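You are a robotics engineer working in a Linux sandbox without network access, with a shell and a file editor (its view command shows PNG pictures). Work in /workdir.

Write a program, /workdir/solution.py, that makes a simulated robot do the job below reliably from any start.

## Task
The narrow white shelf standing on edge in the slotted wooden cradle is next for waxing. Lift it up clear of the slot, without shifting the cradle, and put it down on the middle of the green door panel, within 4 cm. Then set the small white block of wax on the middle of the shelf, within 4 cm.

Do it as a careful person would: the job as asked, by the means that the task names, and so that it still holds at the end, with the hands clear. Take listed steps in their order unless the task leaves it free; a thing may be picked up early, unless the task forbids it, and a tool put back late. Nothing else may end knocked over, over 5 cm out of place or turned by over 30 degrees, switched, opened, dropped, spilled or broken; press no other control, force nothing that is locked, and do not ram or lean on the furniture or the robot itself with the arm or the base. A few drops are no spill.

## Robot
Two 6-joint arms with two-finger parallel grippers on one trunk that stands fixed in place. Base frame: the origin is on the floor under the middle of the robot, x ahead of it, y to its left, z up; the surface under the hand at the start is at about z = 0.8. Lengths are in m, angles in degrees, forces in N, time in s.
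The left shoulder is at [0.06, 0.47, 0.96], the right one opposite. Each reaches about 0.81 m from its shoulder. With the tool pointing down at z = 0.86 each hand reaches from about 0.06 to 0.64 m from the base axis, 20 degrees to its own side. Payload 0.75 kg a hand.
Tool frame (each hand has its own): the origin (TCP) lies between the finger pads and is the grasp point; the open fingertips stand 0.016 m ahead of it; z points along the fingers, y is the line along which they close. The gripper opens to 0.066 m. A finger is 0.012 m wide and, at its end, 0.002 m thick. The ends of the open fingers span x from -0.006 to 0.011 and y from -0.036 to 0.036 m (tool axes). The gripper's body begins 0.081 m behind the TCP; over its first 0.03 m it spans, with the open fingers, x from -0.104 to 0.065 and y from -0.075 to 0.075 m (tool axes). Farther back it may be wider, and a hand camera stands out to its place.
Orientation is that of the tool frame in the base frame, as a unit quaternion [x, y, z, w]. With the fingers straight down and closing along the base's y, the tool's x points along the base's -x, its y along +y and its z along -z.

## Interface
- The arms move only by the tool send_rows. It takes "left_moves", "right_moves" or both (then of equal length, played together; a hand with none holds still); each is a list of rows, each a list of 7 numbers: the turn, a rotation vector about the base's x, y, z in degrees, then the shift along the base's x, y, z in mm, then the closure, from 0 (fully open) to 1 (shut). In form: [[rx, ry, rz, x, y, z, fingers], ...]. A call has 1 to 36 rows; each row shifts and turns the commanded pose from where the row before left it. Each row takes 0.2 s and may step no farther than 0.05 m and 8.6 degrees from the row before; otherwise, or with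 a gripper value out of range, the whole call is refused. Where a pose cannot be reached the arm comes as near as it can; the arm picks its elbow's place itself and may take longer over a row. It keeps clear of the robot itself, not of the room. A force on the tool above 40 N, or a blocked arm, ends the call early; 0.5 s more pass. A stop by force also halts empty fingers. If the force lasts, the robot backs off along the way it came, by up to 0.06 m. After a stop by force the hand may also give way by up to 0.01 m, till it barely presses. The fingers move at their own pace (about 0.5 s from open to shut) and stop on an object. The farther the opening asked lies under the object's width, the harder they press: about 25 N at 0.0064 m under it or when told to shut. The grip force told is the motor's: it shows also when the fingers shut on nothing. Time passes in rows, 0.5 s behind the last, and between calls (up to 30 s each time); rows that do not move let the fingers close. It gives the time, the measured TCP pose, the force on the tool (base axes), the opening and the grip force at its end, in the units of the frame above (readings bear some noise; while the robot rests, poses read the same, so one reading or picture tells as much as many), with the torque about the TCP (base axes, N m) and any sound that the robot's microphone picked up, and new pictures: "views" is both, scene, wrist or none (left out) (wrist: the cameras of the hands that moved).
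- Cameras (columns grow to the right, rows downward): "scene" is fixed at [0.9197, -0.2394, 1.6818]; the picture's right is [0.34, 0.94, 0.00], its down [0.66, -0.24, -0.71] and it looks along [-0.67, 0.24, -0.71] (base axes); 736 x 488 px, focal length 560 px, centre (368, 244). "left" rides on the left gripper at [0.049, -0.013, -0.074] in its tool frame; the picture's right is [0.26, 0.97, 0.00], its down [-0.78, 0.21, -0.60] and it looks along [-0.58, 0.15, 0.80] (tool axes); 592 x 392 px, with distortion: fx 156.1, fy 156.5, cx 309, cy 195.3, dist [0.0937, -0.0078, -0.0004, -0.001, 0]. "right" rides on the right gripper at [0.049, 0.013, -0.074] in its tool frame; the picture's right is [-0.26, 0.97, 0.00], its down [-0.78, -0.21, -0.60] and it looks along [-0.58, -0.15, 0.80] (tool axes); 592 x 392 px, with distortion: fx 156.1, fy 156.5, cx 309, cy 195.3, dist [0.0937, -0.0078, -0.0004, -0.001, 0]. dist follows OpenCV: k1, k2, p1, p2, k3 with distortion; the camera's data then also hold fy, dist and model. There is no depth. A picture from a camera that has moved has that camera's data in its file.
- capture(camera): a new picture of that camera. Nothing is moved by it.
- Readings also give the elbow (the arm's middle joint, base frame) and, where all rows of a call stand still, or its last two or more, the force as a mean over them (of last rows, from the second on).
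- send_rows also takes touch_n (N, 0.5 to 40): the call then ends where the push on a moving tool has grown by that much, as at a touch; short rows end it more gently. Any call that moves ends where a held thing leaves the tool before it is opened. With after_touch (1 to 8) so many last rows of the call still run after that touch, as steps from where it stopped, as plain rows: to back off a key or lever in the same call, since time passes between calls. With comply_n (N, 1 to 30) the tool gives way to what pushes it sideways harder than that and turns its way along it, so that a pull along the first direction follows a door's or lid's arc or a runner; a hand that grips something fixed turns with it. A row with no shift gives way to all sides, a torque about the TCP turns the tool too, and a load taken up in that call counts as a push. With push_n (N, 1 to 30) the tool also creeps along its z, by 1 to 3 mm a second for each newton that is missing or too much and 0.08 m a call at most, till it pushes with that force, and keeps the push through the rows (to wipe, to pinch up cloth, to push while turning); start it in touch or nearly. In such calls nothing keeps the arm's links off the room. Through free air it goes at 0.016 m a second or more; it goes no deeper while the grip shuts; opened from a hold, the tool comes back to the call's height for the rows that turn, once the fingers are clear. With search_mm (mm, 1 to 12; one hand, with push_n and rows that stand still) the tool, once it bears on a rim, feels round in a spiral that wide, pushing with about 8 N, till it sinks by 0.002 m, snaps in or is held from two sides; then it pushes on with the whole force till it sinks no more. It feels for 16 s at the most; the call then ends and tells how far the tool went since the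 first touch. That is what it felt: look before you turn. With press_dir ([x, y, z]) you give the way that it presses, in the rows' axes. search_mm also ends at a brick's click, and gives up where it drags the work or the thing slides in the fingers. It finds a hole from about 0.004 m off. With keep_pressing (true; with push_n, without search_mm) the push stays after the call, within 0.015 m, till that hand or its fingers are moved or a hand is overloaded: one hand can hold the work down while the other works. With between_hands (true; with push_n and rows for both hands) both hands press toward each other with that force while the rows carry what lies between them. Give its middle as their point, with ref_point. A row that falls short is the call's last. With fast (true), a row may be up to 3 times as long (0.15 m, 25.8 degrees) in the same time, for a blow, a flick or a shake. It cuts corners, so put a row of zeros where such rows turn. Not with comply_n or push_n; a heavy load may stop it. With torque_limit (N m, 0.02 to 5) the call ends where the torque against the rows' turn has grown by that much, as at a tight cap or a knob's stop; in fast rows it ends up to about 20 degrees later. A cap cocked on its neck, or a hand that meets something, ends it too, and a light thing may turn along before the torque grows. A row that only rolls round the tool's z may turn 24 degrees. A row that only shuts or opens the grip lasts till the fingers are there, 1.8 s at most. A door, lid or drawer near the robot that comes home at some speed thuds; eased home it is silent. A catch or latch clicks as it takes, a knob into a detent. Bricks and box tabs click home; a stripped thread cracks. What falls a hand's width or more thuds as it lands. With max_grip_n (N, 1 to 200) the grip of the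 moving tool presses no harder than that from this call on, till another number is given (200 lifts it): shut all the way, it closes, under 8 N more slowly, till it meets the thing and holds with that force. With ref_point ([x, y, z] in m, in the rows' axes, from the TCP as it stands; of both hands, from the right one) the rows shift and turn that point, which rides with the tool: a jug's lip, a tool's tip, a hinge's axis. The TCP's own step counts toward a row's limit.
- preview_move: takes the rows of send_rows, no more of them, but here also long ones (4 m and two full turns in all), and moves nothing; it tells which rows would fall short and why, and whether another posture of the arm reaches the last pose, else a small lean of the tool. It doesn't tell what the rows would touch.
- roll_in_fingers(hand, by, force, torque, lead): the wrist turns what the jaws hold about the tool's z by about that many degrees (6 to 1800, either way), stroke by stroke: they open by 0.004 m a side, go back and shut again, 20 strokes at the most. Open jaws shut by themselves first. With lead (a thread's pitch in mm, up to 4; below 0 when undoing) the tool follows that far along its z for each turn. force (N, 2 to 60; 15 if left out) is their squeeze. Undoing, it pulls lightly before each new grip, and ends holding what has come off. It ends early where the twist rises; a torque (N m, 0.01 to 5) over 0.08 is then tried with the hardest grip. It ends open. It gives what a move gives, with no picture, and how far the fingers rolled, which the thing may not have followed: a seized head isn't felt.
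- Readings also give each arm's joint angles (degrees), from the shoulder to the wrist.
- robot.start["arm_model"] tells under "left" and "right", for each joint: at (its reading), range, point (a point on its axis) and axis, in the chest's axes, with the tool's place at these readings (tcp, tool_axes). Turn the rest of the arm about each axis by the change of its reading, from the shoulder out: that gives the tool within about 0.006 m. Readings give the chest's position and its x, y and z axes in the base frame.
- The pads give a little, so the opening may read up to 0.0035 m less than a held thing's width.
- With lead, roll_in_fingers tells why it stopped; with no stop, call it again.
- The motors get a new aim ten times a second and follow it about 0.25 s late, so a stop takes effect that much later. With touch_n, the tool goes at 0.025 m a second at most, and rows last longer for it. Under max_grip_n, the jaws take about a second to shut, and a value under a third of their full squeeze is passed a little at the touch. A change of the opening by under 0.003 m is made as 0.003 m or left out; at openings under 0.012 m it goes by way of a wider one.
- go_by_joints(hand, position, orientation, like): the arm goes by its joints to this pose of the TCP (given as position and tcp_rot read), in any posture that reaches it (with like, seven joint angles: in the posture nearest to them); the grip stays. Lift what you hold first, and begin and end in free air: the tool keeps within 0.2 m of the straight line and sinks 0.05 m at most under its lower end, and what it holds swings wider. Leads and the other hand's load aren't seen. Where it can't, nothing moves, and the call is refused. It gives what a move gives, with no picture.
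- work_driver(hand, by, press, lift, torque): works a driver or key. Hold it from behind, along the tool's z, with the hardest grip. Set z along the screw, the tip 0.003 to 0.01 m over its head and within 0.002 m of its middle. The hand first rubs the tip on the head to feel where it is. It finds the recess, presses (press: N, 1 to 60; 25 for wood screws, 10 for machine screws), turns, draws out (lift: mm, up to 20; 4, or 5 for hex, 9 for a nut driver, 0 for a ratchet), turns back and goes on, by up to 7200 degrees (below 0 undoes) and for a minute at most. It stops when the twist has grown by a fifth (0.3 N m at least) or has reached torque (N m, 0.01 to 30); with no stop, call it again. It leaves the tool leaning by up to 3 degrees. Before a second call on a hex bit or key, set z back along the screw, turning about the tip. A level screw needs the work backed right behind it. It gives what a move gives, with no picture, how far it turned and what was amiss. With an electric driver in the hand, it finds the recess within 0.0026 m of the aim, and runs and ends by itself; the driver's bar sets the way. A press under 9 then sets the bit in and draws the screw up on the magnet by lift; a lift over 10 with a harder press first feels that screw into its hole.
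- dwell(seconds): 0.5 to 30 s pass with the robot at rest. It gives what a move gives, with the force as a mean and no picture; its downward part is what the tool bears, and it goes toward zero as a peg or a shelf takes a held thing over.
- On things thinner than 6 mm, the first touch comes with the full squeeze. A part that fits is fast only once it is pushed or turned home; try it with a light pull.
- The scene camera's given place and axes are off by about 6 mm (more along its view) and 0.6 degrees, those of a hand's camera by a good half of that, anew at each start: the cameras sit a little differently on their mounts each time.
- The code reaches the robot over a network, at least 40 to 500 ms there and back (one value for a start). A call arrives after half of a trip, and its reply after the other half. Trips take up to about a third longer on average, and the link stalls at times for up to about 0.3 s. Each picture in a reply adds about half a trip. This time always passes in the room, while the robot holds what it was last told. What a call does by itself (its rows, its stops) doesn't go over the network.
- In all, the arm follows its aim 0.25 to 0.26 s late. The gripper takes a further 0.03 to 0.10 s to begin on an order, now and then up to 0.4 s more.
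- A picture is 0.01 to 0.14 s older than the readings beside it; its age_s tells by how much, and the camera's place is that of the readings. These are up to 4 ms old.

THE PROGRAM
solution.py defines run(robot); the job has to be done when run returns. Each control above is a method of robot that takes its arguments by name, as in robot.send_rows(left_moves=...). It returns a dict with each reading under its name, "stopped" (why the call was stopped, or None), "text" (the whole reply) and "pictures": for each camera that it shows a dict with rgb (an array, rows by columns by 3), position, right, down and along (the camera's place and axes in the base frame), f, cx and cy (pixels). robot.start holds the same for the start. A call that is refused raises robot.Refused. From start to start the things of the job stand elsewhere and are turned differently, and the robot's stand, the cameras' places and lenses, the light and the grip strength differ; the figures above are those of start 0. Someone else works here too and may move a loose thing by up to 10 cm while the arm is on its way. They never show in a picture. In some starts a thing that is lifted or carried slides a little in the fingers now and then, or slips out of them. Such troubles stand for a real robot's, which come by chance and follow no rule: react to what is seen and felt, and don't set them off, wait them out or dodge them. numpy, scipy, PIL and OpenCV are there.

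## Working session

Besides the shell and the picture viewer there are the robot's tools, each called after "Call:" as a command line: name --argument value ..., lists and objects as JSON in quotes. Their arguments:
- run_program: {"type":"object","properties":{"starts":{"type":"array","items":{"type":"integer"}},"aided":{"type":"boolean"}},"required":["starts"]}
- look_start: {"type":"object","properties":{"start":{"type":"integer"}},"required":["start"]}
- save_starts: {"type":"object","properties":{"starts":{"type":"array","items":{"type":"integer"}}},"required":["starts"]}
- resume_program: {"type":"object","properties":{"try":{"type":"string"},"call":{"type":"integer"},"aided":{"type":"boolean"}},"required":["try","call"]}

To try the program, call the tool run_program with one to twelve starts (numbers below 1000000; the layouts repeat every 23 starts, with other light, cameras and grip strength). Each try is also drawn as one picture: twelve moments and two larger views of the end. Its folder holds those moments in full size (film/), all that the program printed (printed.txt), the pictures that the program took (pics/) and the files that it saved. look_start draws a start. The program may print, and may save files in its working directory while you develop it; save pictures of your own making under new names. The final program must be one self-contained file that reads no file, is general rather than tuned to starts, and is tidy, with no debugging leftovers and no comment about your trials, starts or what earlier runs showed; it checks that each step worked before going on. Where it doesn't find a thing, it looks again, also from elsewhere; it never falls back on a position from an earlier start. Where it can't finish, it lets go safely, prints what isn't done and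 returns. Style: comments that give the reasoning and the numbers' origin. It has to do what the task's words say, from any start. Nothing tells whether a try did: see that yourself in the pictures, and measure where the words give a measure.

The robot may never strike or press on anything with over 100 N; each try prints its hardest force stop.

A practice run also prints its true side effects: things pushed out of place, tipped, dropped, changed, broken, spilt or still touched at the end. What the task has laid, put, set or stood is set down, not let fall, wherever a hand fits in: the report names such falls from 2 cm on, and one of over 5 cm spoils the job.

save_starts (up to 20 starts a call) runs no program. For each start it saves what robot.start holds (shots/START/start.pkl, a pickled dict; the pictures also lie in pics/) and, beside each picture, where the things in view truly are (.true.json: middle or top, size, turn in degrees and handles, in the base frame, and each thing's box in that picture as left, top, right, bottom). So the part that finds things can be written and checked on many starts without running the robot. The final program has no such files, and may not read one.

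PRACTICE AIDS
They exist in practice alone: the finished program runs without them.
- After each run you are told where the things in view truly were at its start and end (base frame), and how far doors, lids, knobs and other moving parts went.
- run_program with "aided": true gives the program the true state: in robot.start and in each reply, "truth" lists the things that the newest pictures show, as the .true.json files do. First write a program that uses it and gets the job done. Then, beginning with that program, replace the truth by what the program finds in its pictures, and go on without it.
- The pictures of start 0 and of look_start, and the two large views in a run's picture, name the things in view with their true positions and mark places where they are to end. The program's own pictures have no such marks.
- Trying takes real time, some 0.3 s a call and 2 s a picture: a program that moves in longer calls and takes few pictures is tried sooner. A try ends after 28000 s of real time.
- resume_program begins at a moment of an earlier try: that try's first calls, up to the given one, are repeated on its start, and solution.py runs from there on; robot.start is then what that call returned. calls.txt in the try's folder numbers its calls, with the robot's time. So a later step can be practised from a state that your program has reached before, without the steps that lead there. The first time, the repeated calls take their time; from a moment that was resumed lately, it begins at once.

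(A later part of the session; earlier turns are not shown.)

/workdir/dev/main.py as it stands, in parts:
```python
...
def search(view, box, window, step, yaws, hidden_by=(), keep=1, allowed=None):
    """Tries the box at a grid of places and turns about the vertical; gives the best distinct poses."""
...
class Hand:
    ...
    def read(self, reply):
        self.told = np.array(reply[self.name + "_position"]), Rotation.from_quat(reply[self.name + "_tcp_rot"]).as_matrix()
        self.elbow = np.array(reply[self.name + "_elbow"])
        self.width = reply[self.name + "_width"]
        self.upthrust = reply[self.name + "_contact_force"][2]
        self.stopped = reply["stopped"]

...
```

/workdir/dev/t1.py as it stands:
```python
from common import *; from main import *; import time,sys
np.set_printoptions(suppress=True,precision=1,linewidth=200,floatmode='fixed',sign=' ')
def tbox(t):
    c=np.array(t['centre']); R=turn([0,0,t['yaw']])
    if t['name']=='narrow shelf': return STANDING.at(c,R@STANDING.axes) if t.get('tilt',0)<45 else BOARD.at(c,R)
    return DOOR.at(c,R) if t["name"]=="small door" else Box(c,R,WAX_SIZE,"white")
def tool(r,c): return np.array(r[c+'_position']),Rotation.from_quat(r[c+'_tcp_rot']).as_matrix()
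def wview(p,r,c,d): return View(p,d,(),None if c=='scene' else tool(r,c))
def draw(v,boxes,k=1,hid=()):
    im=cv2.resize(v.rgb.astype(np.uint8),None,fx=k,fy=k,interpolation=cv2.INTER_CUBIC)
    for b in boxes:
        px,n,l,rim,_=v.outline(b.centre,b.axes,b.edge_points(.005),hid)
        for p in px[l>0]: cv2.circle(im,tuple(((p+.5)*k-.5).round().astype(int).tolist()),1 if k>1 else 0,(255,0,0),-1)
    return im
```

Call:
run_program --starts '[1,26,27,34,35,36,37,38,39]' --aided true

```text
start 1: the program ran to its end; ended at 206 s after 123 calls; force stops 0; side effects: none; picture: runs/014_start1/film.png
truly, at the start (base frame, m): narrow shelf middle [0.53, 0.18, 0.878], turned -90.0 degrees; small door middle [0.395, -0.17, 0.808], turned -90.0 degrees; wax block middle [0.366, 0.064, 0.812], turned -94.0 degrees; edging cradle middle [0.53, 0.18, 0.83], turned -90.0 degrees
truly, at the end (base frame, m): narrow shelf middle [0.385, -0.166, 0.824], turned -92.0 degrees; small door middle [0.394, -0.17, 0.808], turned -90.0 degrees; wax block middle [0.387, -0.166, 0.844], turned -131.0 degrees; slice of bread middle [0.39, -0.479, 0.807]; pencilled batten middle [0.61, -0.25, 0.809], turned -180.0 degrees; slice of bread middle [0.4, -0.619, 0.807]; sandwich press plate middle [0.723, -0.65, 0.893], turned to -0.0 degrees (shut 0.0, open 100.0)
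truly, parts that move: sandwich press plate turns from 0 (shut) to 100 (open) degrees: -0 at the start, -0 to -0 on the way, -0 at the end

start 26: the program ran to its end; ended at 190 s after 128 calls; force stops 1, the hardest at 40 N; side effects: none; picture: runs/014_start26/film.png
truly, at the start (base frame, m): narrow shelf middle [0.48, 0.217, 0.878], turned -90.0 degrees; small door middle [0.347, -0.052, 0.808], turned 175.0 degrees; wax block middle [0.323, 0.227, 0.812], turned -121.0 degrees; edging cradle middle [0.48, 0.217, 0.83], turned -90.0 degrees; paint pot middle [0.68, 0.42, 0.833], turned -90.0 degrees; pot of worktop oil middle [0.65, 0.247, 0.833], turned -90.0 degrees; pencilled batten middle [0.56, -0.213, 0.809], turned -180.0 degrees
truly, at the end (base frame, m): narrow shelf middle [0.344, -0.041, 0.824], turned -16.0 degrees; small door middle [0.347, -0.052, 0.808], turned 175.0 degrees; wax block middle [0.348, -0.042, 0.844], turned -64.0 degrees; pencilled batten middle [0.56, -0.213, 0.809], turned -180.0 degrees; slice of bread middle [0.34, -0.529, 0.807]; edging cradle middle [0.479, 0.217, 0.83], turned -90.0 degrees

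start 27: the program ran to its end; ended at 189 s after 130 calls; force stops 0; side effects: none; picture: runs/014_start27/film.png
truly, at the start (base frame, m): narrow shelf middle [0.478, 0.22, 0.878], turned -90.0 degrees; small door middle [0.343, -0.13, 0.808], turned -90.0 degrees; wax block middle [0.343, 0.192, 0.812], turned 33.0 degrees; edging cradle middle [0.478, 0.22, 0.83], turned -90.0 degrees; pencilled batten middle [0.558, -0.21, 0.809], turned 180.0 degrees
truly, at the end (base frame, m): narrow shelf middle [0.334, -0.122, 0.824], turned -96.0 degrees; small door middle [0.342, -0.13, 0.808], turned -90.0 degrees; wax block middle [0.326, -0.132, 0.844], turned -70.0 degrees; slice of bread middle [0.39, -0.479, 0.807]; pencilled batten middle [0.579, -0.215, 0.809], turned 179.0 degrees; slice of bread middle [0.399, -0.619, 0.807]; edging cradle middle [0.479, 0.22, 0.83], turned -90.0 degrees

start 34: the program ran to its end; ended at 190 s after 127 calls; force stops 0; side effects: none; picture: runs/014_start34/film.png
truly, at the start (base frame, m): narrow shelf middle [0.48, 0.231, 0.878], turned -90.0 degrees; small door middle [0.345, -0.119, 0.808], turned -90.0 degrees; wax block middle [0.349, 0.249, 0.812], turned 28.0 degrees; slice of bread middle [0.34, -0.529, 0.807]; slice of bread middle [0.35, -0.669, 0.807]; edging cradle middle [0.48, 0.231, 0.83], turned -90.0 degrees; sandwich press plate middle [0.673, -0.7, 0.893], turned to -0.0 degrees (shut 0.0, open 100.0); pencilled batten middle [0.56, -0.199, 0.809], turned -180.0 degrees; sandwich press middle [0.696, -0.7, 0.834], turned -90.0 degrees; pot of worktop oil middle [0.65, 0.261, 0.833], turned -90.0 degrees
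truly, at the end (base frame, m): narrow shelf middle [0.335, -0.117, 0.824], turned -90.0 degrees; small door middle [0.344, -0.119, 0.808], turned -90.0 degrees; wax block middle [0.34, -0.109, 0.844], turned -65.0 degrees; pencilled batten middle [0.56, -0.199, 0.809], turned -180.0 degrees; slice of bread middle [0.34, -0.529, 0.807]; edging cradle middle [0.483, 0.231, 0.83], turned -90.0 degrees
truly, parts that move: sandwich press plate turns from 0 (shut) to 100 (open) degrees: -0 at the start, -0 to -0 on the way, -0 at the end

start 35: the program ran to its end; ended at 254 s after 154 calls; force stops 0; side effects: none; picture: runs/014_start35/film.png
truly, at the start (base frame, m): narrow shelf middle [0.489, 0.22, 0.878], turned -90.0 degrees; small door middle [0.424, -0.037, 0.808], turned 175.0 degrees; wax block middle [0.36, 0.117, 0.812], turned -97.0 degrees; edging cradle middle [0.489, 0.22, 0.83], turned -90.0 degrees; pot of worktop oil middle [0.659, 0.25, 0.833], turned -90.0 degrees; pencilled batten middle [0.569, -0.21, 0.809], turned 180.0 degrees
truly, at the end (base frame, m): narrow shelf middle [0.424, -0.023, 0.824], turned -5.0 degrees; small door middle [0.424, -0.037, 0.808], turned 175.0 degrees; wax block middle [0.432, -0.019, 0.844], turned -145.0 degrees; pencilled batten middle [0.569, -0.21, 0.809], turned 180.0 degrees; slice of bread middle [0.39, -0.479, 0.807]; edging cradle middle [0.488, 0.239, 0.83], turned -92.0 degrees; tin of wax middle [0.819, -0.135, 0.862], turned -87.0 degrees

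start 36: the program ran to its end; ended at 163 s after 113 calls; force stops 0; side effects: none; picture: runs/014_start36/film.png
truly, at the start (base frame, m): narrow shelf middle [0.43, 0.12, 0.878], turned -90.0 degrees; small door middle [0.295, -0.23, 0.808], turned -90.0 degrees; wax block middle [0.337, -0.026, 0.812], turned 166.0 degrees; edging cradle middle [0.43, 0.12, 0.83], turned -90.0 degrees; pencilled batten middle [0.51, -0.31, 0.809], turned 180.0 degrees; pot of worktop oil middle [0.6, 0.15, 0.833], turned -90.0 degrees
truly, at the end (base frame, m): narrow shelf middle [0.304, -0.225, 0.824], turned -111.0 degrees; small door middle [0.295, -0.23, 0.808], turned -90.0 degrees; wax block middle [0.3, -0.213, 0.844], turned 134.0 degrees; slice of bread middle [0.34, -0.579, 0.807]; pencilled batten middle [0.51, -0.31, 0.809], turned 180.0 degrees; slice of bread middle [0.349, -0.719, 0.807]

start 37: the program ran to its end; ended at 223 s after 151 calls; force stops 0; side effects: none; picture: runs/014_start37/film.png
truly, at the start (base frame, m): narrow shelf middle [0.44, 0.12, 0.878], turned -90.0 degrees; small door middle [0.305, -0.23, 0.808], turned -90.0 degrees; wax block middle [0.295, 0.05, 0.812], turned -111.0 degrees; edging cradle middle [0.44, 0.12, 0.83], turned -90.0 degrees; pot of worktop oil middle [0.61, 0.15, 0.833], turned -90.0 degrees; pencilled batten middle [0.52, -0.31, 0.809], turned 180.0 degrees
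truly, at the end (base frame, m): narrow shelf middle [0.318, -0.226, 0.824], turned -116.0 degrees; small door middle [0.304, -0.23, 0.808], turned -90.0 degrees; wax block middle [0.321, -0.223, 0.844], turned -137.0 degrees; slice of bread middle [0.34, -0.579, 0.807]; pencilled batten middle [0.52, -0.31, 0.809], turned 180.0 degrees; slice of bread middle [0.349, -0.719, 0.807]

start 38: the program ran to its end; ended at 213 s after 141 calls; force stops 0; side effects: none; picture: runs/014_start38/film.png
truly, at the start (base frame, m): narrow shelf middle [0.48, 0.187, 0.878], turned -90.0 degrees; small door middle [0.345, -0.163, 0.808], turned -90.0 degrees; wax block middle [0.322, 0.141, 0.812], turned 171.0 degrees; edging cradle middle [0.48, 0.187, 0.83], turned -90.0 degrees; pot of worktop oil middle [0.65, 0.217, 0.833], turned -90.0 degrees; paint pot middle [0.68, 0.37, 0.833], turned -90.0 degrees; pencilled batten middle [0.56, -0.243, 0.809], turned -180.0 degrees
truly, at the end (base frame, m): narrow shelf middle [0.334, -0.163, 0.824], turned -104.0 degrees; small door middle [0.345, -0.163, 0.808], turned -90.0 degrees; wax block middle [0.323, -0.167, 0.844], turned 113.0 degrees; slice of bread middle [0.34, -0.579, 0.807]; pencilled batten middle [0.56, -0.243, 0.809], turned -180.0 degrees; edging cradle middle [0.481, 0.187, 0.83], turned -90.0 degrees

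start 39: the program ran to its end; ended at 180 s after 120 calls; force stops 0; side effects: none; picture: runs/014_start39/film.png
truly, at the start (base frame, m): narrow shelf middle [0.53, 0.278, 0.878], turned -90.0 degrees; small door middle [0.395, -0.072, 0.808], turned -90.0 degrees; wax block middle [0.387, 0.324, 0.812], turned 28.0 degrees; slice of bread middle [0.39, -0.479, 0.807]; slice of bread middle [0.4, -0.619, 0.807]; sandwich press plate middle [0.723, -0.65, 0.893], turned to -0.0 degrees (shut 0.0, open 100.0); edging cradle middle [0.53, 0.278, 0.83], turned -90.0 degrees; side plate middle [0.41, -0.83, 0.81], turned -180.0 degrees; sandwich press middle [0.746, -0.65, 0.834], turned -90.0 degrees; pencilled batten middle [0.61, -0.152, 0.809], turned -180.0 degrees
truly, at the end (base frame, m): narrow shelf middle [0.395, -0.069, 0.824], turned -103.0 degrees; small door middle [0.396, -0.072, 0.808], turned -90.0 degrees; wax block middle [0.403, -0.074, 0.844], turned -60.0 degrees; slice of bread middle [0.39, -0.479, 0.807]; pencilled batten middle [0.61, -0.152, 0.809], turned -180.0 degrees; edging cradle middle [0.53, 0.278, 0.83], turned -90.0 degrees
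truly, parts that move: sandwich press plate turns from 0 (shut) to 100 (open) degrees: -0 at the start, -0 to -0 on the way, -0 at the end
```

```bash
cd /workdir && python3 dev/summ.py runs/014*; head -130 runs/014_start35/my.txt | cut -c1-220
```

```text
014_start1 D0.83 W0.92/0.93 S0.82 s0.62 n0.89 n0.76 H0.84/0.81/y55.9 H0.87/0.78/y55.2 F0.82 M44/0.93 Xp0.00/-0.08/-0.08 Xw0.69/0.26/0.45 DRAW F0.80 M12/0.85 Xp0.00/-0.08/-0.08 Xw0.73/0.39/0.51 [r20] w0.74 w0.78 w0.68 W0.80/0.86 F0.82 M12/0.86 Xp0.49/0.33/0.29 Fz (18.0, '#113set_down_wax') 
014_start26 D0.74 W0.76/0.83 S0.49 s0.60 n0.86 n0.45 H0.80/0.76/y40.7 H0.82/0.69/y41.4 F0.86 M51/0.82 Xp0.00/-0.08/-0.08 Xw0.72/0.46/0.30 DRAW STOP F0.86 M11/0.69 Xp0.00/-0.08/-0.08 Xw0.72/0.46/0.30 [l10] w0.72 w0.71 w0.63 F0.86 M11/0.69 Xp0.53/0.25/0.28 Fz (22.6, '#75push_shelf') 
014_start27 D0.85 W0.85/0.91 S0.45 s0.66 n0.90 n0.47 H0.84/0.77/y33.3 H0.85/0.49/y32.5 F0.86 M60/0.92 Xp0.00/-0.08/-0.08 Xw0.78/0.42/0.26 DRAW W0.66/0.67 F0.85 M12/0.67 Xp0.00/-0.08/-0.08 Xw0.78/0.41/0.28 [l30] w0.76 w0.71 w0.68 F0.86 M12/0.67 Xp0.58/0.25/0.24 Fz (12.5, '#121set_down_wax') 
014_start34 D0.81 W0.82/0.93 S0.56 s0.68 n0.86 n0.48 F0.08 S0.56 s0.88 n0.86 n0.77 F0.08 S0.55 s0.87 n0.86 n0.78 H0.74/0.81/y48.7 H0.80/0.78/y48.1 F0.82 M9/0.68 Xp0.06/-0.04/-0.08 Xw0.79/0.55/0.32 [l30] w0.76 w0.67 w0.63 F0.80 M10/0.66 Xp0.48/0.44/0.37 Fz (15.7, '#117set_down_wax') 
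014_start35 D0.90 W0.87/0.91 S0.69 s0.61 n0.82 n0.54 F0.18 S0.69 s0.75 n0.82 n0.42 F0.19 S0.68 s0.73 n0.85 n0.48 H0.88/0.88/y56.4 H0.89/0.87/y53.9 F0.90 M14/0.87 Xp0.00/-0.08/-0.08 Xw0.72/0.48/0.48 [l15] w0.60 w0.12 F0.90 M14/0.87 Xp0.00/-0.08/-0.08 Xw0.78/0.49/0.40 [l15] w0.69 w0.71 w0.68 F0.90 M15/0.86 Xp0.47/0.32/0.32 Fz (11.6, '#145set_down_wax') 
014_start36 D0.90 W0.92/0.94 S0.54 s0.62 n0.86 n0.76 F0.19 S0.54 s0.64 n0.86 n0.30 H0.89/0.91/y29.0 H0.89/0.75/y27.8 F0.83 M10/0.79 Xp0.00/-0.08/-0.08 Xw0.74/0.49/0.31 [r0] w0.82 w0.77 w0.74 W0.73/0.79 F0.87 M10/0.79 Xp0.52/0.29/0.25 Fz (17.9, '#104set_down_wax') 
014_start37 D0.90 W0.94/0.91 S0.57 s0.62 n0.78 n0.77 F0.16 S0.58 s0.79 n0.79 n0.81 H0.85/0.92/y45.0 H0.91/0.80/y46.2 F0.84 M14/0.79 Xp0.00/-0.08/-0.08 Xw0.81/0.42/0.38 [r5] w0.66 w0.68 w0.00 W0.75/0.77 F0.84 M14/0.78 Xp0.00/-0.08/-0.08 Xw0.74/0.36/0.36 [r0] w0.68 w0.77 w0.79 W0.73/0.76 F0.86 M14/0.79 Xp0.54/0.28/0.24 Fz (13.8, '#142set_down_wax') 
014_start38 D0.88 W0.90/0.92 S0.54 s0.69 n0.92 n0.70 H0.82/0.87/y26.5 H0.83/0.83/y24.3 F0.83 M52/0.81 Xp0.00/-0.08/-0.08 Xw0.76/0.46/0.41 DRAW W0.73/0.69 F0.83 M11/0.74 Xp0.00/-0.08/-0.08 Xw0.77/0.44/0.41 [l40] w0.79 w0.76 w0.68 STOP F0.83 M11/0.74 Xp0.04/-0.08/-0.08 Xw0.75/0.40/0.36 [l40] w0.79 w0.78 w0.65 F0.83 M12/0.73 Xp0.58/0.32/0.27 Fz (8.5, '#131set_down_wax') 
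014_start39 D0.90 W0.90/0.92 S0.49 s0.62 n0.82 n0.54 H0.83/0.90/y39.4 H0.89/0.86/y38.7 F0.83 M46/0.84 Xp0.00/-0.08/-0.08 Xw0.77/0.55/0.29 DRAW W0.78/0.71 F0.83 M3/0.77 Xp0.00/-0.08/-0.08 Xw0.75/0.54/0.29 [l25] w0.74 w0.70 w0.63 F0.85 M4/0.76 Xp0.48/0.27/0.21 Fz (20.6, '#110set_down_wax') 
FAULT (retry=2)
door <0.428 -0.046 0.808 y174.9 t0.0,0.0> 0.8996
        #1 watch right t4 p[0.4755, -0.2674, 1.0826] w0.0659 F[-20.6, -2.6, -9.4]
      T2 shelf[0.489, 0.22, 0.878, -90.0, 0] door[0.424, -0.037, 0.808, 175.0, 0] wax[0.36, 0.117, 0.812, -97.0, 0] cradle[0.489, 0.22, 0.83, -90.0, 0]
watch <0.424 -0.036 0.808 y174.6 t0.0,0.0> (0.8652, 0.9135) [-1.6 4.5 0.3 0.1 0.3 -0.2] [0.7 -1.9 3.6 0.8 1.2 1.1]
shelf <0.490 0.221 0.878 y89.7 t0.0,90.0> 0.6904
        #4 take_shelf left t26 p[0.4877, 0.3714, 1.042] w0.0659 F[-20.2, -0.9, -8.4]
track <0.490 0.221 0.878 y89.7 t0.0,90.0> 0.5675 <0.490 0.221 0.878 y89.8 t0.0,90.0> 0.5678
wrist shelf <0.490 0.219 0.878 y90.1 t0.0,90.0> 0.6094
        #7 take_shelf left t29 p[0.4903, 0.2247, 0.984] w0.0659 F[-0.7, 1.8, 4.4]
        #8 take_shelf left t30 p[0.4892, 0.2212, 0.9805] w0.0659 F[4.5, -0.3, 7.7]
near shelf <0.487 0.219 0.878 y89.3 t-0.0,90.0> 0.8222 0.001388 [0.7 -3.1 -8.9 3.9 1.6 -1.9]
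        #10 take_shelf left t32 p[0.4852, 0.2221, 0.9363] w0.0659 F[3.7, -1.4, 6.2]
near shelf <0.487 0.219 0.878 y89.9 t0.0,90.0> 0.5386 0.002726 [0.7 -3.4 -10.9 3.7 2.2 -1.9]
        #12 take_shelf left t33 p[0.4852, 0.2217, 0.9229] w0.0659 F[3.7, -0.9, 7.4]
        #13 take_shelf left t34 p[0.4853, 0.2231, 0.9213] w0.0659 F[-0.6, 1.0, 3.0]
        #14 take_shelf left t35 p[0.4853, 0.2235, 0.921] w0.0659 F[-12.4, 4.3, -0.2]
        #15 take_shelf left t36 p[0.4856, 0.2228, 0.9217] w0.0659 F[-6.4, 1.7, 0.0]
        #16 take_shelf left t36 p[0.4857, 0.2229, 0.923] w0.0659 F[-16.0, 4.9, -3.2]
at shelf 0.001078 [-0.6 0.0 -0.9]
        #17 back_off left t38 p[0.4847, 0.2296, 0.9277] w0.0659 F[-5.1, -0.1, -9.9]
        #18 back_off left t39 p[0.4881, 0.2309, 0.9452] w0.0659 F[-1.7, -1.0, -10.1]
        #19 back_off left t40 p[0.4867, 0.2377, 0.9639] w0.0659 F[-1.2, 0.1, -10.7]
        #20 back_off left t41 p[0.4896, 0.2387, 1.0396] w0.0659 F[-0.4, -1.2, -9.1]
        #21 rest left t45 p[0.3049, 0.4606, 1.1214] w0.0659 F[13.3, -2.1, 8.2]
        #22 rest left t46 p[0.2975, 0.4617, 1.1011] w0.0659 F[13.3, -0.9, 9.4]
flat <0.340 0.068 0.824 y6.1 t0.0,0.0> 0.1752
shelf <0.490 0.221 0.878 y89.7 t0.0,90.0> 0.6872
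        #25 take_shelf left t68 p[0.4848, 0.3238, 1.0398] w0.0659 F[-18.7, 3.0, -8.7]
track <0.490 0.221 0.878 y89.7 t0.0,90.0> 0.5669 <0.490 0.221 0.878 y89.8 t0.0,90.0> 0.5674
wrist shelf <0.491 0.219 0.878 y90.8 t0.0,90.0> 0.7468
        #28 take_shelf left t70 p[0.4914, 0.2184, 0.9857] w0.0659 F[-5.2, 2.0, 3.3]
        #29 take_shelf left t71 p[0.4909, 0.2174, 0.9797] w0.0659 F[6.0, -2.2, 6.6]
near shelf <0.488 0.219 0.878 y88.9 t-0.0,90.0> 0.8173 0.002567 [0.4 -0.6 -9.4 3.7 0.0 -2.5]
        #31 take_shelf left t73 p[0.4871, 0.22, 0.9381] w0.0659 F[4.1, -1.4, 6.6]
        #32 take_shelf left t74 p[0.4869, 0.2202, 0.9334] w0.0659 F[3.1, -1.0, 7.0]
near shelf <0.488 0.219 0.878 y89.1 t0.0,90.0> 0.4171 0.001297 [0.4 -1.4 -9.4 3.9 0.2 -2.5]
        #34 take_shelf left t75 p[0.4868, 0.2203, 0.9232] w0.0659 F[4.4, -0.8, 6.9]
        #35 take_shelf left t76 p[0.4866, 0.2206, 0.9203] w0.0659 F[-3.3, 1.1, 5.1]
        #36 take_shelf left t76 p[0.4875, 0.2212, 0.9198] w0.0659 F[-8.9, 3.3, 0.9]
        #37 take_shelf left t77 p[0.4874, 0.2216, 0.9197] w0.0659 F[-7.6, 1.5, -0.1]
        #38 take_shelf left t78 p[0.487, 0.2217, 0.9197] w0.0659 F[-13.9, 4.0, -3.1]
        #39 take_shelf left t79 p[0.4873, 0.2216, 0.9201] w0.0659 F[-15.1, 4.9, -3.9]
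at shelf 0.002424 [-0.4 0.7 -2.3]
        #40 back_off left t80 p[0.487, 0.227, 0.9265] w0.0659 F[-2.6, -0.2, -9.4]
        #41 back_off left t81 p[0.4883, 0.2308, 0.9446] w0.0659 F[-0.7, -0.4, -8.5]
        #42 back_off left t82 p[0.4893, 0.2367, 0.9646] w0.0659 F[4.9, -2.9, -7.9]
        #43 back_off left t84 p[0.4911, 0.2383, 1.0342] w0.0659 F[-1.6, -1.2, -9.2]
        #44 rest left t88 p[0.3048, 0.4609, 1.1214] w0.0659 F[14.2, -1.2, 8.0]
        #45 rest left t88 p[0.2974, 0.4616, 1.1021] w0.0659 F[12.8, -1.9, 9.2]
flat <0.330 0.083 0.824 y157.5 t0.0,0.0> 0.1869
shelf <0.490 0.221 0.878 y89.7 t0.0,90.0> 0.6847
        #48 take_shelf left t110 p[0.485, 0.2739, 1.0403] w0.0659 F[-19.1, 5.5, -8.5]
track <0.490 0.221 0.878 y89.7 t0.0,90.0> 0.5663 <0.490 0.221 0.878 y89.8 t0.0,90.0> 0.5661
wrist shelf <0.490 0.219 0.878 y91.0 t0.0,90.0> 0.7325
        #51 take_shelf left t113 p[0.491, 0.2174, 0.9848] w0.0659 F[0.6, 1.2, 5.0]
        #52 take_shelf left t114 p[0.4886, 0.2182, 0.9784] w0.0659 F[6.3, -2.4, 6.9]
near shelf <0.489 0.219 0.878 y88.1 t-0.0,90.0> 0.8459 0.002882 [0.3 -0.8 -9.4 3.9 -1.0 -3.2]
        #54 take_shelf left t116 p[0.4877, 0.2196, 0.9385] w0.0659 F[3.8, -1.8, 7.5]
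        #55 take_shelf left t116 p[0.4886, 0.2206, 0.9329] w0.0659 F[0.3, -0.1, 5.5]
near shelf <0.488 0.219 0.878 y88.9 t0.0,90.0> 0.4845 0.001559 [0.4 0.9 -9.8 5.4 -0.1 -2.2]
        #57 take_shelf left t118 p[0.4888, 0.2179, 0.9231] w0.0659 F[2.9, -2.1, 6.6]
        #58 take_shelf left t119 p[0.4877, 0.2186, 0.9206] w0.0659 F[6.2, -2.3, 4.7]
        #59 take_shelf left t119 p[0.4873, 0.2187, 0.9196] w0.0659 F[4.9, -1.4, 3.6]
        #60 take_shelf left t120 p[0.4872, 0.2188, 0.9195] w0.0659 F[9.4, -2.6, 3.3]
        #61 take_shelf left t121 p[0.4873, 0.2191, 0.9188] w0.0659 F[7.8, -2.7, -0.1]
        #62 take_shelf left t122 p[0.487, 0.2192, 0.9189] w0.0659 F[1.8, -1.4, -4.0]
at shelf 0.003979 [-0.6 0.6 -3.9]
        #63 take_shelf left t123 p[0.4875, 0.2198, 0.9195] w0.0159 F[6.9, -1.7, -0.5]
        #64 lift_shelf left t124 p[0.4863, 0.2209, 0.9197] w0.0157 F[-2.9, 0.3, -9.0]
        #65 lift_shelf left t125 p[0.4862, 0.2212, 0.9224] w0.0157 F[-5.6, 1.7, -13.0]
        #66 lift_shelf left t126 p[0.487, 0.2203, 0.9251] w0.0157 F[-4.5, 1.3, -13.4]
        #67 lift_shelf left t126 p[0.4876, 0.2198, 0.9286] w0.0157 F[1.9, -0.2, -13.3]
        #68 lift_shelf left t127 p[0.4882, 0.2185, 0.9362] w0.0157 F[4.3, -1.4, -12.4]
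        #69 lift_shelf left t128 p[0.4877, 0.2185, 0.9438] w0.0157 F[-0.6, -1.0, -15.1]
        #70 lift_shelf left t129 p[0.4879, 0.2197, 0.9512] w0.0159 F[-0.5, -0.8, -13.7]
        #71 lift_shelf left t130 p[0.4881, 0.2197, 0.958] w0.0157 F[-0.1, -0.2, -15.1]
        #72 lift_shelf left t130 p[0.4869, 0.2202, 0.9647] w0.0157 F[-0.9, -2.0, -14.2]
        #73 lift_shelf left t131 p[0.4887, 0.2191, 0.9727] w0.0157 F[-0.4, -1.4, -14.4]
        #74 lift_shelf left t132 p[0.4888, 0.2204, 0.979] w0.0157 F[0.4, 0.1, -14.4]
lift 0.001517
        #75 lift_shelf left t134 p[0.4919, 0.2195, 1.0395] w0.0157 F[0.1, -0.2, -13.7]
        #76 carry_shelf left t140 p[0.4225, -0.0042, 0.9728] w0.0157 F[3.8, -0.9, 3.1]
        #77 carry_shelf left t141 p[0.4267, -0.0041, 0.9485] w0.0157 F[0.9, -2.4, 1.9]
      T78 shelf[0.412, -0.049, 0.916, -10.0, 53] cradle[0.482, 0.221, 0.83, -91.0, 0]
   guesses (0.8767, 0.8756, 0.5843, 0.1745, 0.8768, 0.8439, 0.8805)
held <0.424 -0.036 0.808 y174.6 t0.0,0.0> <0.412 -0.051 0.920 y170.8 t2.5,36.7> 0.8805 0.8832 [-6.2 56.4 6.2] [1.7 0.0 -5.1]
        #80 lower_shelf left t144 p[0.4308, 0.0034, 0.9349] w0.0157 F[2.6, -0.7, 2.3]
        #81 lower_shelf left t145 p[0.4317, 0.0084, 0.9194] w0.0157 F[1.6, -3.1, 2.6]
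        #82 lower_shelf left t146 p[0.4342, 0.0162, 0.9068] w0.0157 F[1.2, -4.3, 4.5]
lower 0.00296
      T83 shelf[0.427, -0.034, 0.883, -6.0, 57]
      T84 shelf[0.426, -0.034, 0.883, -6.0, 57]
   guesses (0.8641, 0.8681, 0.8484, 0.8644, 0.8878, 0.8835, 0.8644)
held <0.424 -0.036 0.808 y174.6 t0.0,0.0> <0.428 -0.037 0.889 y173.5 t-3.2,36.4> 0.8878 0.8722 [-0.7 53.9 17.3] [2.7 3.4 -4.5]
        #85 lower_shelf left t148 p[0.4322, 0.019, 0.8927] w0.0157 F[0.9, -3.2, 3.5]
        #86 lower_shelf left t149 p[0.4313, 0.0219, 0.8775] w0.0157 F[3.0, -2.5, 3.1]
        #87 lower_shelf left t150 p[0.4301, 0.021, 0.8754] w0.0157 F[3.0, -2.9, 4.2]
        #88 lower_shelf left t151 p[0.4305, 0.0215, 0.8739] w0.0159 F[0.0, 0.7, 5.2]
lower 0.003305
        #89 release_shelf left t154 p[0.4286, 0.023, 0.8674] w0.0659 F[-2.4, 2.8, 1.6]
        #90 release_shelf left t155 p[0.4285, 0.024, 0.8553] w0.0659 F[-7.2, 9.0, 5.1]
        #91 release_shelf left t156 p[0.4308, 0.0221, 0.8536] w0.0659 F[-10.5, 11.0, 8.6]
        #92 release_shelf left t157 p[0.4318, 0.0246, 0.8532] w0.0648 F[9.0, -14.7, -1.9]
        #93 release_shelf left t158 p[0.4311, 0.0358, 0.8534] w0.0648 F[9.1, -13.3, -6.2]
        #94 release_shelf left t159 p[0.4323, 0.0474, 0.8533] w0.0648 F[8.7, -13.9, -1.8]
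        #95 release_shelf left t160 p[0.4333, 0.0594, 0.8536] w0.0651 F[8.3, -15.2, -5.2]
        #96 release_shelf left t161 p[0.4353, 0.0773, 0.844] w0.0656 F[11.0, -11.9, -9.1]
        #97 release_shelf left t162 p[0.4347, 0.0765, 0.8499] w0.0659 F[3.7, -4.0, -9.3]
        #98 release_shelf left t163 p[0.4346, 0.0727, 0.8535] w0.0659 F[0.2, 2.5, -9.3]
        #99 release_shelf left t165 p[0.4392, 0.065, 0.9951] w0.0659 F[-0.3, -0.6, -7.4]
        #100 rest left t168 p[0.3063, 0.4584, 1.1198] w0.0659 F[1.0, -0.1, -9.6]
        #101 rest left t169 p[0.2993, 0.4613, 1.1077] w0.0659 F[13.1, 0.5, 9.6]
      T102 shelf[0.425, -0.023, 0.824, -4.0, 90] cradle[0.488, 0.239, 0.83, -92.0, 0]
flat <0.425 -0.022 0.824 y175.3 t0.0,0.0> 0.8975
measured <0.424 -0.036 0.808 y174.6 t0.0,0.0> <0.425 -0.022 0.824 y175.3 t0.0,0.0> 0.01386 0.8689
wax plain ((0, None), (-0.08, None), (-0.08, None))
wax white ((0.7209, <0.361 0.117 0.812 y83.1 t0.0,0.0>), (0.4752, <0.361 0.103 0.819 y73.3 t0.0,0.0>), (0.4766, <0.372 0.103 0.824 y170.2 t0.0,0.0>))
plan left 263.1 15 True
        #104 take_wax left t184 p[0.3571, 0.15, 0.9285] w0.0659 F[-12.2, 11.8, -0.5]
wrist wax 0.11 <0.356 0.102 0.812 y80.1 t0.0,0.0> 0.5962
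   fitted <0.356 0.102 0.812 y80.1 t0.0,0.0> 0.5962 [0.0 0.0 0.0 3.0 0.4 -0.2]
        #106 take_wax left t186 p[0.3614, 0.1326, 0.9109] w0.0659 F[-3.2, 3.8, 4.3]
        #107 take_wax left t188 p[0.3593, 0.1211, 0.8908] w0.0659 F[2.8, -2.6, 6.4]
        #108 take_wax left t189 p[0.3557, 0.1194, 0.878] w0.0659 F[-9.3, 9.3, 2.4]
        #109 take_wax left t190 p[0.3575, 0.1176, 0.8794] w0.0659 F[-11.4, 11.6, 1.7]
      T110 wax[0.381, 0.21, 0.812, -97.0, 0]
wrist wax 0.06 <0.370 0.100 0.812 y57.4 t0.0,0.0> 0.1179
        #111 back_off left t191 p[0.356, 0.1204, 0.8825] w0.0659 F[-3.0, 1.3, -9.6]
        #112 back_off left t192 p[0.3597, 0.1215, 0.901] w0.0659 F[-0.3, -2.4, -10.3]
```

```bash
cd /workdir && grep -n -B14 -A14 "STOP" runs/014_start26/my.txt | cut -c1-220
```

```text
78-        #64 push_shelf left t103 p[0.3558, 0.0787, 0.8364] w0.0000 F[-9.4, 13.7, 1.1]
79-        #65 push_shelf left t104 p[0.3564, 0.0689, 0.8401] w0.0000 F[-10.8, 16.5, -0.4]
80-        #66 push_shelf left t105 p[0.3571, 0.06, 0.8412] w0.0000 F[-11.4, 19.5, 2.0]
81-        #67 push_shelf left t106 p[0.3561, 0.0527, 0.8422] w0.0000 F[-10.4, 19.7, 3.0]
82-        #68 push_shelf left t107 p[0.3555, 0.0448, 0.8428] w0.0000 F[-9.2, 21.3, 4.2]
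83-        #69 push_shelf left t108 p[0.355, 0.0367, 0.8429] w0.0000 F[-6.5, 22.4, 5.0]
84-        #70 push_shelf left t109 p[0.3548, 0.033, 0.8431] w0.0000 F[-2.6, 21.3, 8.8]
85-        #71 push_shelf left t110 p[0.3549, 0.0257, 0.8429] w0.0000 F[-2.3, 26.9, 11.1]
86-        #72 push_shelf left t111 p[0.3543, 0.0225, 0.8428] w0.0000 F[2.7, 27.4, 11.8]
87-        #73 push_shelf left t112 p[0.3545, 0.022, 0.8428] w0.0000 F[7.4, 24.9, 11.8]
88-        #74 push_shelf left t114 p[0.3537, 0.0211, 0.8429] w0.0000 F[7.3, 29.2, 15.4]
89-        #75 push_shelf left t114 p[0.3537, 0.0209, 0.8429] w0.0000 F[29.3, 3.2, 22.6]
90-        #76 push_shelf left t115 p[0.3537, 0.0208, 0.8428] w0.0000 F[26.4, 11.6, 19.5]
91-        #77 push_shelf left t116 p[0.3535, 0.0208, 0.8428] w0.0000 F[19.0, 28.8, 15.1]
92:  !! STOP 78 push_shelf stopped in row 1 (left hand): the force on the tool passed its limit at 40 N (the readings are from after the stop); the commanded pose is now the measured one
93-        #78 push_shelf left t117 p[0.3551, 0.022, 0.8434] w0.0000 F[-1.9, 2.1, 0.3]
94-pushed 0.009118
95-        #79 push_shelf left t118 p[0.3484, 0.0301, 0.8327] w0.0000 F[14.2, -20.0, -1.2]
96-        #80 push_shelf left t119 p[0.3478, 0.0309, 0.8355] w0.0000 F[14.1, -20.2, -4.4]
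97-        #81 push_shelf left t120 p[0.3486, 0.031, 0.8409] w0.0000 F[13.4, -20.8, -3.9]
98-        #82 push_shelf left t122 p[0.3475, 0.0338, 0.857] w0.0000 F[-0.2, 2.0, -8.6]
99-        #83 push_shelf left t123 p[0.3501, 0.0298, 0.8766] w0.0000 F[-0.7, 1.3, -9.4]
100-        #84 back_off left t124 p[0.3497, 0.0296, 0.8793] w0.0659 F[-1.6, 3.4, -8.2]
101-        #85 back_off left t125 p[0.35, 0.0289, 0.8969] w0.0659 F[-1.5, 2.5, -8.2]
102-        #86 back_off left t126 p[0.3502, 0.0284, 0.9184] w0.0659 F[-1.4, 2.0, -8.5]
103-        #87 back_off left t128 p[0.3518, 0.0259, 1.0059] w0.0659 F[-7.7, 9.3, -10.0]
104-        #88 rest left t131 p[0.3017, 0.4563, 1.1146] w0.0659 F[2.9, -0.7, -7.2]
105-        #89 rest left t132 p[0.3008, 0.4622, 1.1045] w0.0659 F[13.0, -1.7, 8.8]
106-      T90 shelf[0.344, -0.041, 0.824, -16.0, 90]
```

```bash
cd /workdir && cat > dev/t31.py <<'E'
import sys,re,os,numpy as np
for run in sys.argv[1:]:
    L=open(run+'/my.txt').read().split('\n'); o=[]; tag=''; c0=None
    for l in L:
        m=re.match(r'\s+#(\d+) (\w+)',l)
        if m: tag=m.group(2)
        m=re.search(r'^\s+T(\d+) .*cradle\[(.*?)\]',l)
        if m:
            c=np.array(eval(m.group(2))[:4],float)
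            if c0 is None: c0=c; continue
            o.append('T%s(%s) %+.0f %+.0f %+.0f°'%(m.group(1),tag,*((c-c0)[:2]*1000),(c-c0)[3]))
    s=int(run.split('start')[1])
    print(os.path.basename(run),'L%d'%(s%23),' | '.join(o))
E
python3 dev/t31.py runs/00[6-9]* runs/01[0-4]* 2>&1 | cut -c1-200
```

```text
006_start18 L18 T33(carry_shelf) +2 +0 +0°
006_start2 L2 T18(take_shelf) -1 +0 +0° | T35(carry_shelf) -3 +0 +0°
007_start1 L1 T17(take_shelf) -1 +0 +0° | T33(carry_shelf) -2 +0 +0°
007_start13 L13 
007_start21 L21 T13(take_shelf) -1 +0 +0° | T30(carry_shelf) -2 +0 +0°
007_start3 L3 T32(carry_shelf) +3 +0 +0°
008_start21 L21 T30(carry_shelf) -1 +0 +0°
008_start3 L3 T30(carry_shelf) +3 +0 +0°
009_start0 L0 T33(carry_shelf) -3 +0 +0°
009_start10 L10 
009_start12 L12 T30(carry_shelf) +3 +0 +0°
009_start14 L14 T31(carry_shelf) +5 -1 +0°
009_start15 L15 
009_start18 L18 T31(carry_shelf) +1 +0 +0°
009_start22 L22 T30(carry_shelf) -1 +0 +0°
009_start4 L4 
009_start5 L5 T35(carry_shelf) -2 +0 +0°
009_start6 L6 T30(carry_shelf) +3 +0 +0°
009_start7 L7 
009_start9 L9 T33(carry_shelf) +0 +1 +0°
010_start1 L1 T27(carry_shelf) -1 +0 +0°
010_start11 L11 
010_start16 L16 T29(carry_shelf) -3 +0 +0°
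010_start17 L17 T58(carry_shelf) -1 +0 +0°
010_start19 L19 T29(carry_shelf) -3 +0 +0°
010_start2 L2 
010_start20 L20 T34(carry_shelf) +1 +0 +0°
010_start23 L0 T37(rest) -2 +1 +0° | T67(carry_shelf) -3 +1 +1°
010_start24 L1 
010_start25 L2 T31(carry_shelf) +2 +0 +0°
010_start6 L6 T33(carry_shelf) +2 +0 +0°
010_start8 L8 
011_start1 L1 
011_start17 L17 T60(carry_shelf) -5 +1 +0°
011_start20 L20 T34(carry_shelf) +1 +0 +0°
011_start26 L3 T31(carry_shelf) +1 +0 +0°
011_start27 L4 T31(carry_shelf) +1 +0 +0°
011_start28 L5 T30(carry_shelf) -3 +1 +0°
011_start29 L6 T29(carry_shelf) -3 +0 +0°
011_start30 L7 
011_start31 L8 T39(lower_shelf) -3 +0 +1°
011_start32 L9 T33(carry_shelf) -1 +0 +1°
011_start33 L10 T28(carry_shelf) +2 +0 +0°
011_start9 L9 T29(carry_shelf) -1 +0 +0°
012_start40 L17 
012_start41 L18 T33(carry_shelf) -2 +0 +0°
012_start42 L19 T34(carry_shelf) +1 +0 +0°
012_start43 L20 T35(carry_shelf) -1 +0 +0°
012_start44 L21 T28(carry_shelf) -1 +0 +0°
012_start45 L22 
012_start46 L0 T28(carry_shelf) -1 +0 +1°
012_start47 L1 T35(carry_shelf) +4 +0 +0°
012_start48 L2 T32(carry_shelf) +2 +0 +0°
012_start49 L3 
012_start50 L4 T32(carry_shelf) +0 +0 -1°
012_start51 L5 T34(carry_shelf) -1 +0 +0°
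013_start40 L17 T35(carry_shelf) -3 +0 +0°
013_start42 L19 T30(carry_shelf) +3 +0 +0°
013_start44 L21 T28(carry_shelf) -1 +0 +0°
013_start52 L6 T30(carry_shelf) +2 +0 +0°
013_start53 L7 T30(carry_shelf) +4 +0 +0°
013_start54 L8 T34(carry_shelf) +2 +0 +0°
013_start55 L9 
013_start56 L10 T32(carry_shelf) +2 +0 +0°
013_start57 L11 T31(carry_shelf) -1 +0 +0°
013_start58 L12 T35(carry_shelf) +1 +0 +0°
013_start59 L13 
013_start60 L14 T33(carry_shelf) +1 +0 +0°
014_start1 L1 T31(carry_shelf) -1 +0 +0°
014_start26 L3 T32(carry_shelf) -1 +0 +0°
014_start27 L4 T33(carry_shelf) +1 +0 +0°
014_start34 L11 T68(carry_shelf) +3 +0 +0°
014_start35 L12 T78(carry_shelf) -7 +1 -1° | T102(rest) -1 +19 -2°
014_start36 L13 T56(carry_shelf) -2 +0 -1°
014_start37 L14 T41(take_shelf) +2 +0 +0° | T67(carry_shelf) +4 +0 +0°
014_start38 L15 T36(lower_shelf) +1 +0 +0°
014_start39 L16 
```

View /workdir/runs/014_start35/film.png

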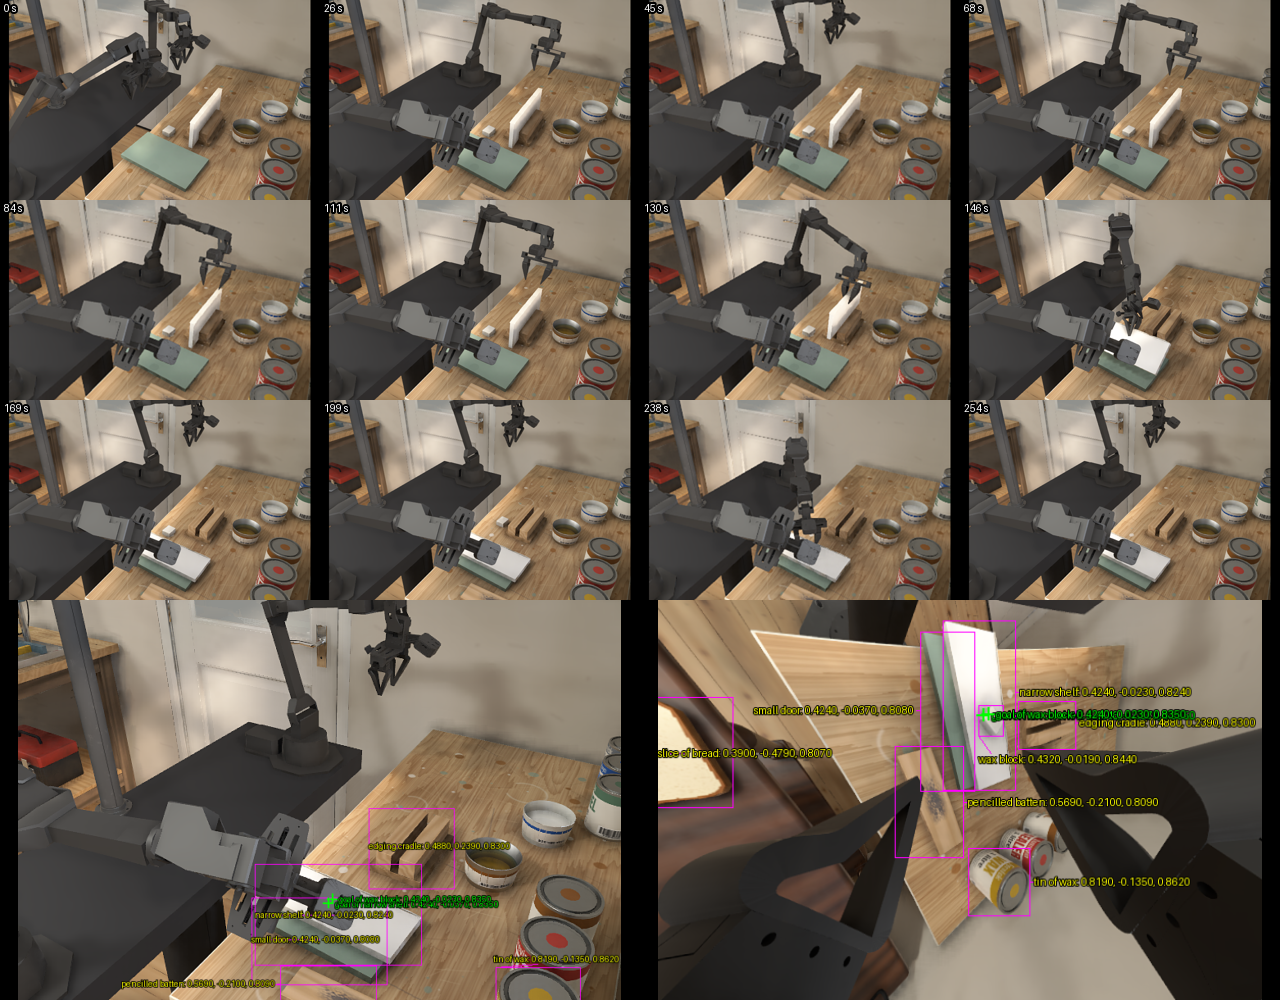

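```bash
cd /workdir/dev && cat t22.py common.py | head -70; python3 t22.py 2>&1 | head -40
```

```text
from t1 import *
for i in range(23):
    s,th=load(i); s2,th2=load(i+23) if i<17 else (s,th)
    D=tbox(th['small door']); S=tbox(th['narrow shelf'])
    w=plan_laying(D,[PLATE,*cradle_of(S)])
    f=lambda t:'(%.3f %.3f %4d)'%(*t['centre'][:2],t['yaw'])
    print(i,'door',f(th['small door']),f(th2['small door']),'wax',f(th['wax block']),'shelf',f(th['narrow shelf']),'| dir %.0f side %d off %.3f dyaw %.0f near %.3f cost %.2f'%(w.direction%360,w.side,apart(w.flat.centre,D.centre),wrap(w.flat.yaw-D.yaw,180),w.flat.centre[0]-w.flat.extent[0],w.cost(D,[PLATE,*cradle_of(S)])), [k for k in th if k not in('small door','wax block','narrow shelf','edging cradle')] if i==0 else '')
import json,pickle,numpy as np,cv2
def load(i):
    s=pickle.load(open(f'/workdir/shots/{i}/start.pkl','rb'))
    th={}
    for c in ('scene','left','right'):
        for t in json.load(open(f'/workdir/shots/{i}/pics/000_{c}.true.json'))['things']: th.setdefault(t['name'],t)
    return s,th
def ray(p,u,v):
    d=p['along']+p['right']*(u-p['cx'])/p['f']+p['down']*(v-p['cy'])/p['f']
    return p['position'],d/np.linalg.norm(d)
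def tri(obs):
    A=np.zeros((3,3));b=np.zeros(3)
    for i,u,v in obs:
        o,d=ray(load(i)[0]['pictures']['scene'],u,v)
        M=np.eye(3)-np.outer(d,d);A+=M;b+=M@o
    return np.linalg.solve(A,b)
def logpics(run):
    log=pickle.load(open(f'/workdir/runs/{run}/log.pkl','rb'))
    out=[];th={};last=None
    for tag,r in log:
        for t in r.get('truth',[]): th[t['name']]=t
        if 'left_position' in r: last=r
        for c,p in r.get('pictures',{}).items(): out.append((tag,c,p,dict(th),last))
    return out
def montage(ims,path,cols=3,labels=None):
    h=max(i.shape[0] for i in ims);w=max(i.shape[1] for i in ims)
    M=np.zeros((h*((len(ims)+cols-1)//cols),w*cols,3),np.uint8)
    for k,i in enumerate(ims):
        i=np.ascontiguousarray(i).copy()
        if i.ndim==2: i=np.dstack([i]*3)
        if labels: cv2.putText(i,str(labels[k]),(4,16),0,.55,(255,0,0),2)
        M[k//cols*h:k//cols*h+i.shape[0],k%cols*w:k%cols*w+i.shape[1]]=i
    cv2.imwrite(path,M[...,::-1])
0 door (0.345 -0.039  -90) (0.345 -0.039  -90) wax (0.278 0.306   39) shelf (0.480 0.311  -90) | dir 0 side 1 off 0.000 dyaw 0 near 0.285 cost 0.50 ['slice of bread', 'sandwich press plate', 'sandwich press', 'pot of worktop oil', 'side plate', 'paint pot']
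1 door (0.395 -0.170  -90) (0.395 -0.170  -90) wax (0.366 0.064  -94) shelf (0.530 0.180  -90) | dir 0 side 1 off 0.000 dyaw 0 near 0.335 cost 0.06 
2 door (0.345 -0.207  -90) (0.345 -0.207  -90) wax (0.366 0.104   52) shelf (0.480 0.143  -90) | dir 340 side 1 off 0.000 dyaw -20 near 0.234 cost 0.67 
3 door (0.347 -0.052  175) (0.347 -0.052  175) wax (0.323 0.227 -121) shelf (0.480 0.217  -90) | dir 260 side -1 off 0.018 dyaw -5 near 0.197 cost 1.38 
4 door (0.343 -0.130  -90) (0.343 -0.130  -90) wax (0.343 0.192   33) shelf (0.478 0.220  -90) | dir 355 side 1 off 0.000 dyaw -5 near 0.269 cost 0.58 
5 door (0.345 -0.218  -90) (0.345 -0.218  -90) wax (0.334 0.085  -15) shelf (0.480 0.132  -90) | dir 340 side 1 off 0.000 dyaw -20 near 0.234 cost 0.67 
6 door (0.316 -0.121   95) (0.316 -0.121   95) wax (0.426 0.094  122) shelf (0.480 0.251  -90) | dir 5 side 1 off 0.000 dyaw -0 near 0.242 cost 1.26 
7 door (0.345 -0.115  -90) (0.345 -0.115  -90) wax (0.366 0.104   92) shelf (0.480 0.235  -90) | dir 0 side 1 off 0.000 dyaw 0 near 0.285 cost 0.50 
8 door (0.395 -0.107  -90) (0.395 -0.107  -90) wax (0.364 0.103  177) shelf (0.530 0.243  -90) | dir 0 side 1 off 0.000 dyaw 0 near 0.335 cost 0.00 
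9 door (0.352 -0.030   -1) (0.352 -0.030   -1) wax (0.359 0.215   19) shelf (0.480 0.230  -90) | dir 259 side -1 off 0.018 dyaw -10 near 0.201 cost 1.01 
10 door (0.345 -0.089  -90) (0.345 -0.089  -90) wax (0.370 0.143 -160) shelf (0.480 0.261  -90) | dir 0 side 1 off 0.000 dyaw 0 near 0.285 cost 0.50 
11 door (0.345 -0.119  -90) (0.345 -0.119  -90) wax (0.349 0.249   27) shelf (0.480 0.231  -90) | dir 0 side 1 off 0.000 dyaw 0 near 0.285 cost 0.50 
12 door (0.424 -0.037  175) (0.424 -0.037  175) wax (0.360 0.117  -97) shelf (0.489 0.220  -90) | dir 265 side -1 off 0.000 dyaw 0 near 0.259 cost 0.45 
13 door (0.295 -0.230  -90) (0.295 -0.230  -90) wax (0.337 -0.026  166) shelf (0.430 0.120  -90) | dir 340 side 1 off 0.018 dyaw -20 near 0.202 cost 2.15 
14 door (0.305 -0.230  -90) (0.305 -0.230  -90) wax (0.295 0.050 -111) shelf (0.440 0.120  -90) | dir 340 side 1 off 0.016 dyaw -20 near 0.210 cost 1.80 
15 door (0.345 -0.163  -90) (0.345 -0.163  -90) wax (0.322 0.141  171) shelf (0.480 0.187  -90) | dir 0 side 1 off 0.000 dyaw 0 near 0.285 cost 0.50 
16 door (0.395 -0.072  -90) (0.395 -0.072  -90) wax (0.387 0.324   28) shelf (0.530 0.278  -90) | dir 0 side 1 off 0.000 dyaw 0 near 0.335 cost 0.00 
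17 door (0.345 -0.151  -90) (0.345 -0.151  -90) wax (0.283 0.108  -84) shelf (0.480 0.199  -90) | dir 0 side 1 off 0.000 dyaw 0 near 0.285 cost 0.50 
18 door (0.345 -0.170  -90) (0.345 -0.170  -90) wax (0.372 0.184  -49) shelf (0.480 0.180  -90) | dir 0 side 1 off 0.000 dyaw 0 near 0.285 cost 0.50 
19 door (0.345 -0.220  -90) (0.345 -0.220  -90) wax (0.353 0.094   71) shelf (0.480 0.130  -90) | dir 340 side 1 off 0.000 dyaw -20 near 0.234 cost 0.67 
20 door (0.326 -0.129   88) (0.326 -0.129   88) wax (0.350 0.162  149) shelf (0.480 0.155  -90) | dir 358 side 1 off 0.000 dyaw 0 near 0.260 cost 0.88 
21 door (0.297 -0.012   92) (0.297 -0.012   92) wax (0.262 0.186 -162) shelf (0.480 0.272  -90) | dir 2 side 1 off 0.000 dyaw 0 near 0.231 cost 1.26 
22 door (0.324 -0.161   91) (0.324 -0.161   91) wax (0.255 0.087   46) shelf (0.480 0.151  -90) | dir 1 side 1 off 0.000 dyaw -0 near 0.261 cost 0.88 
```

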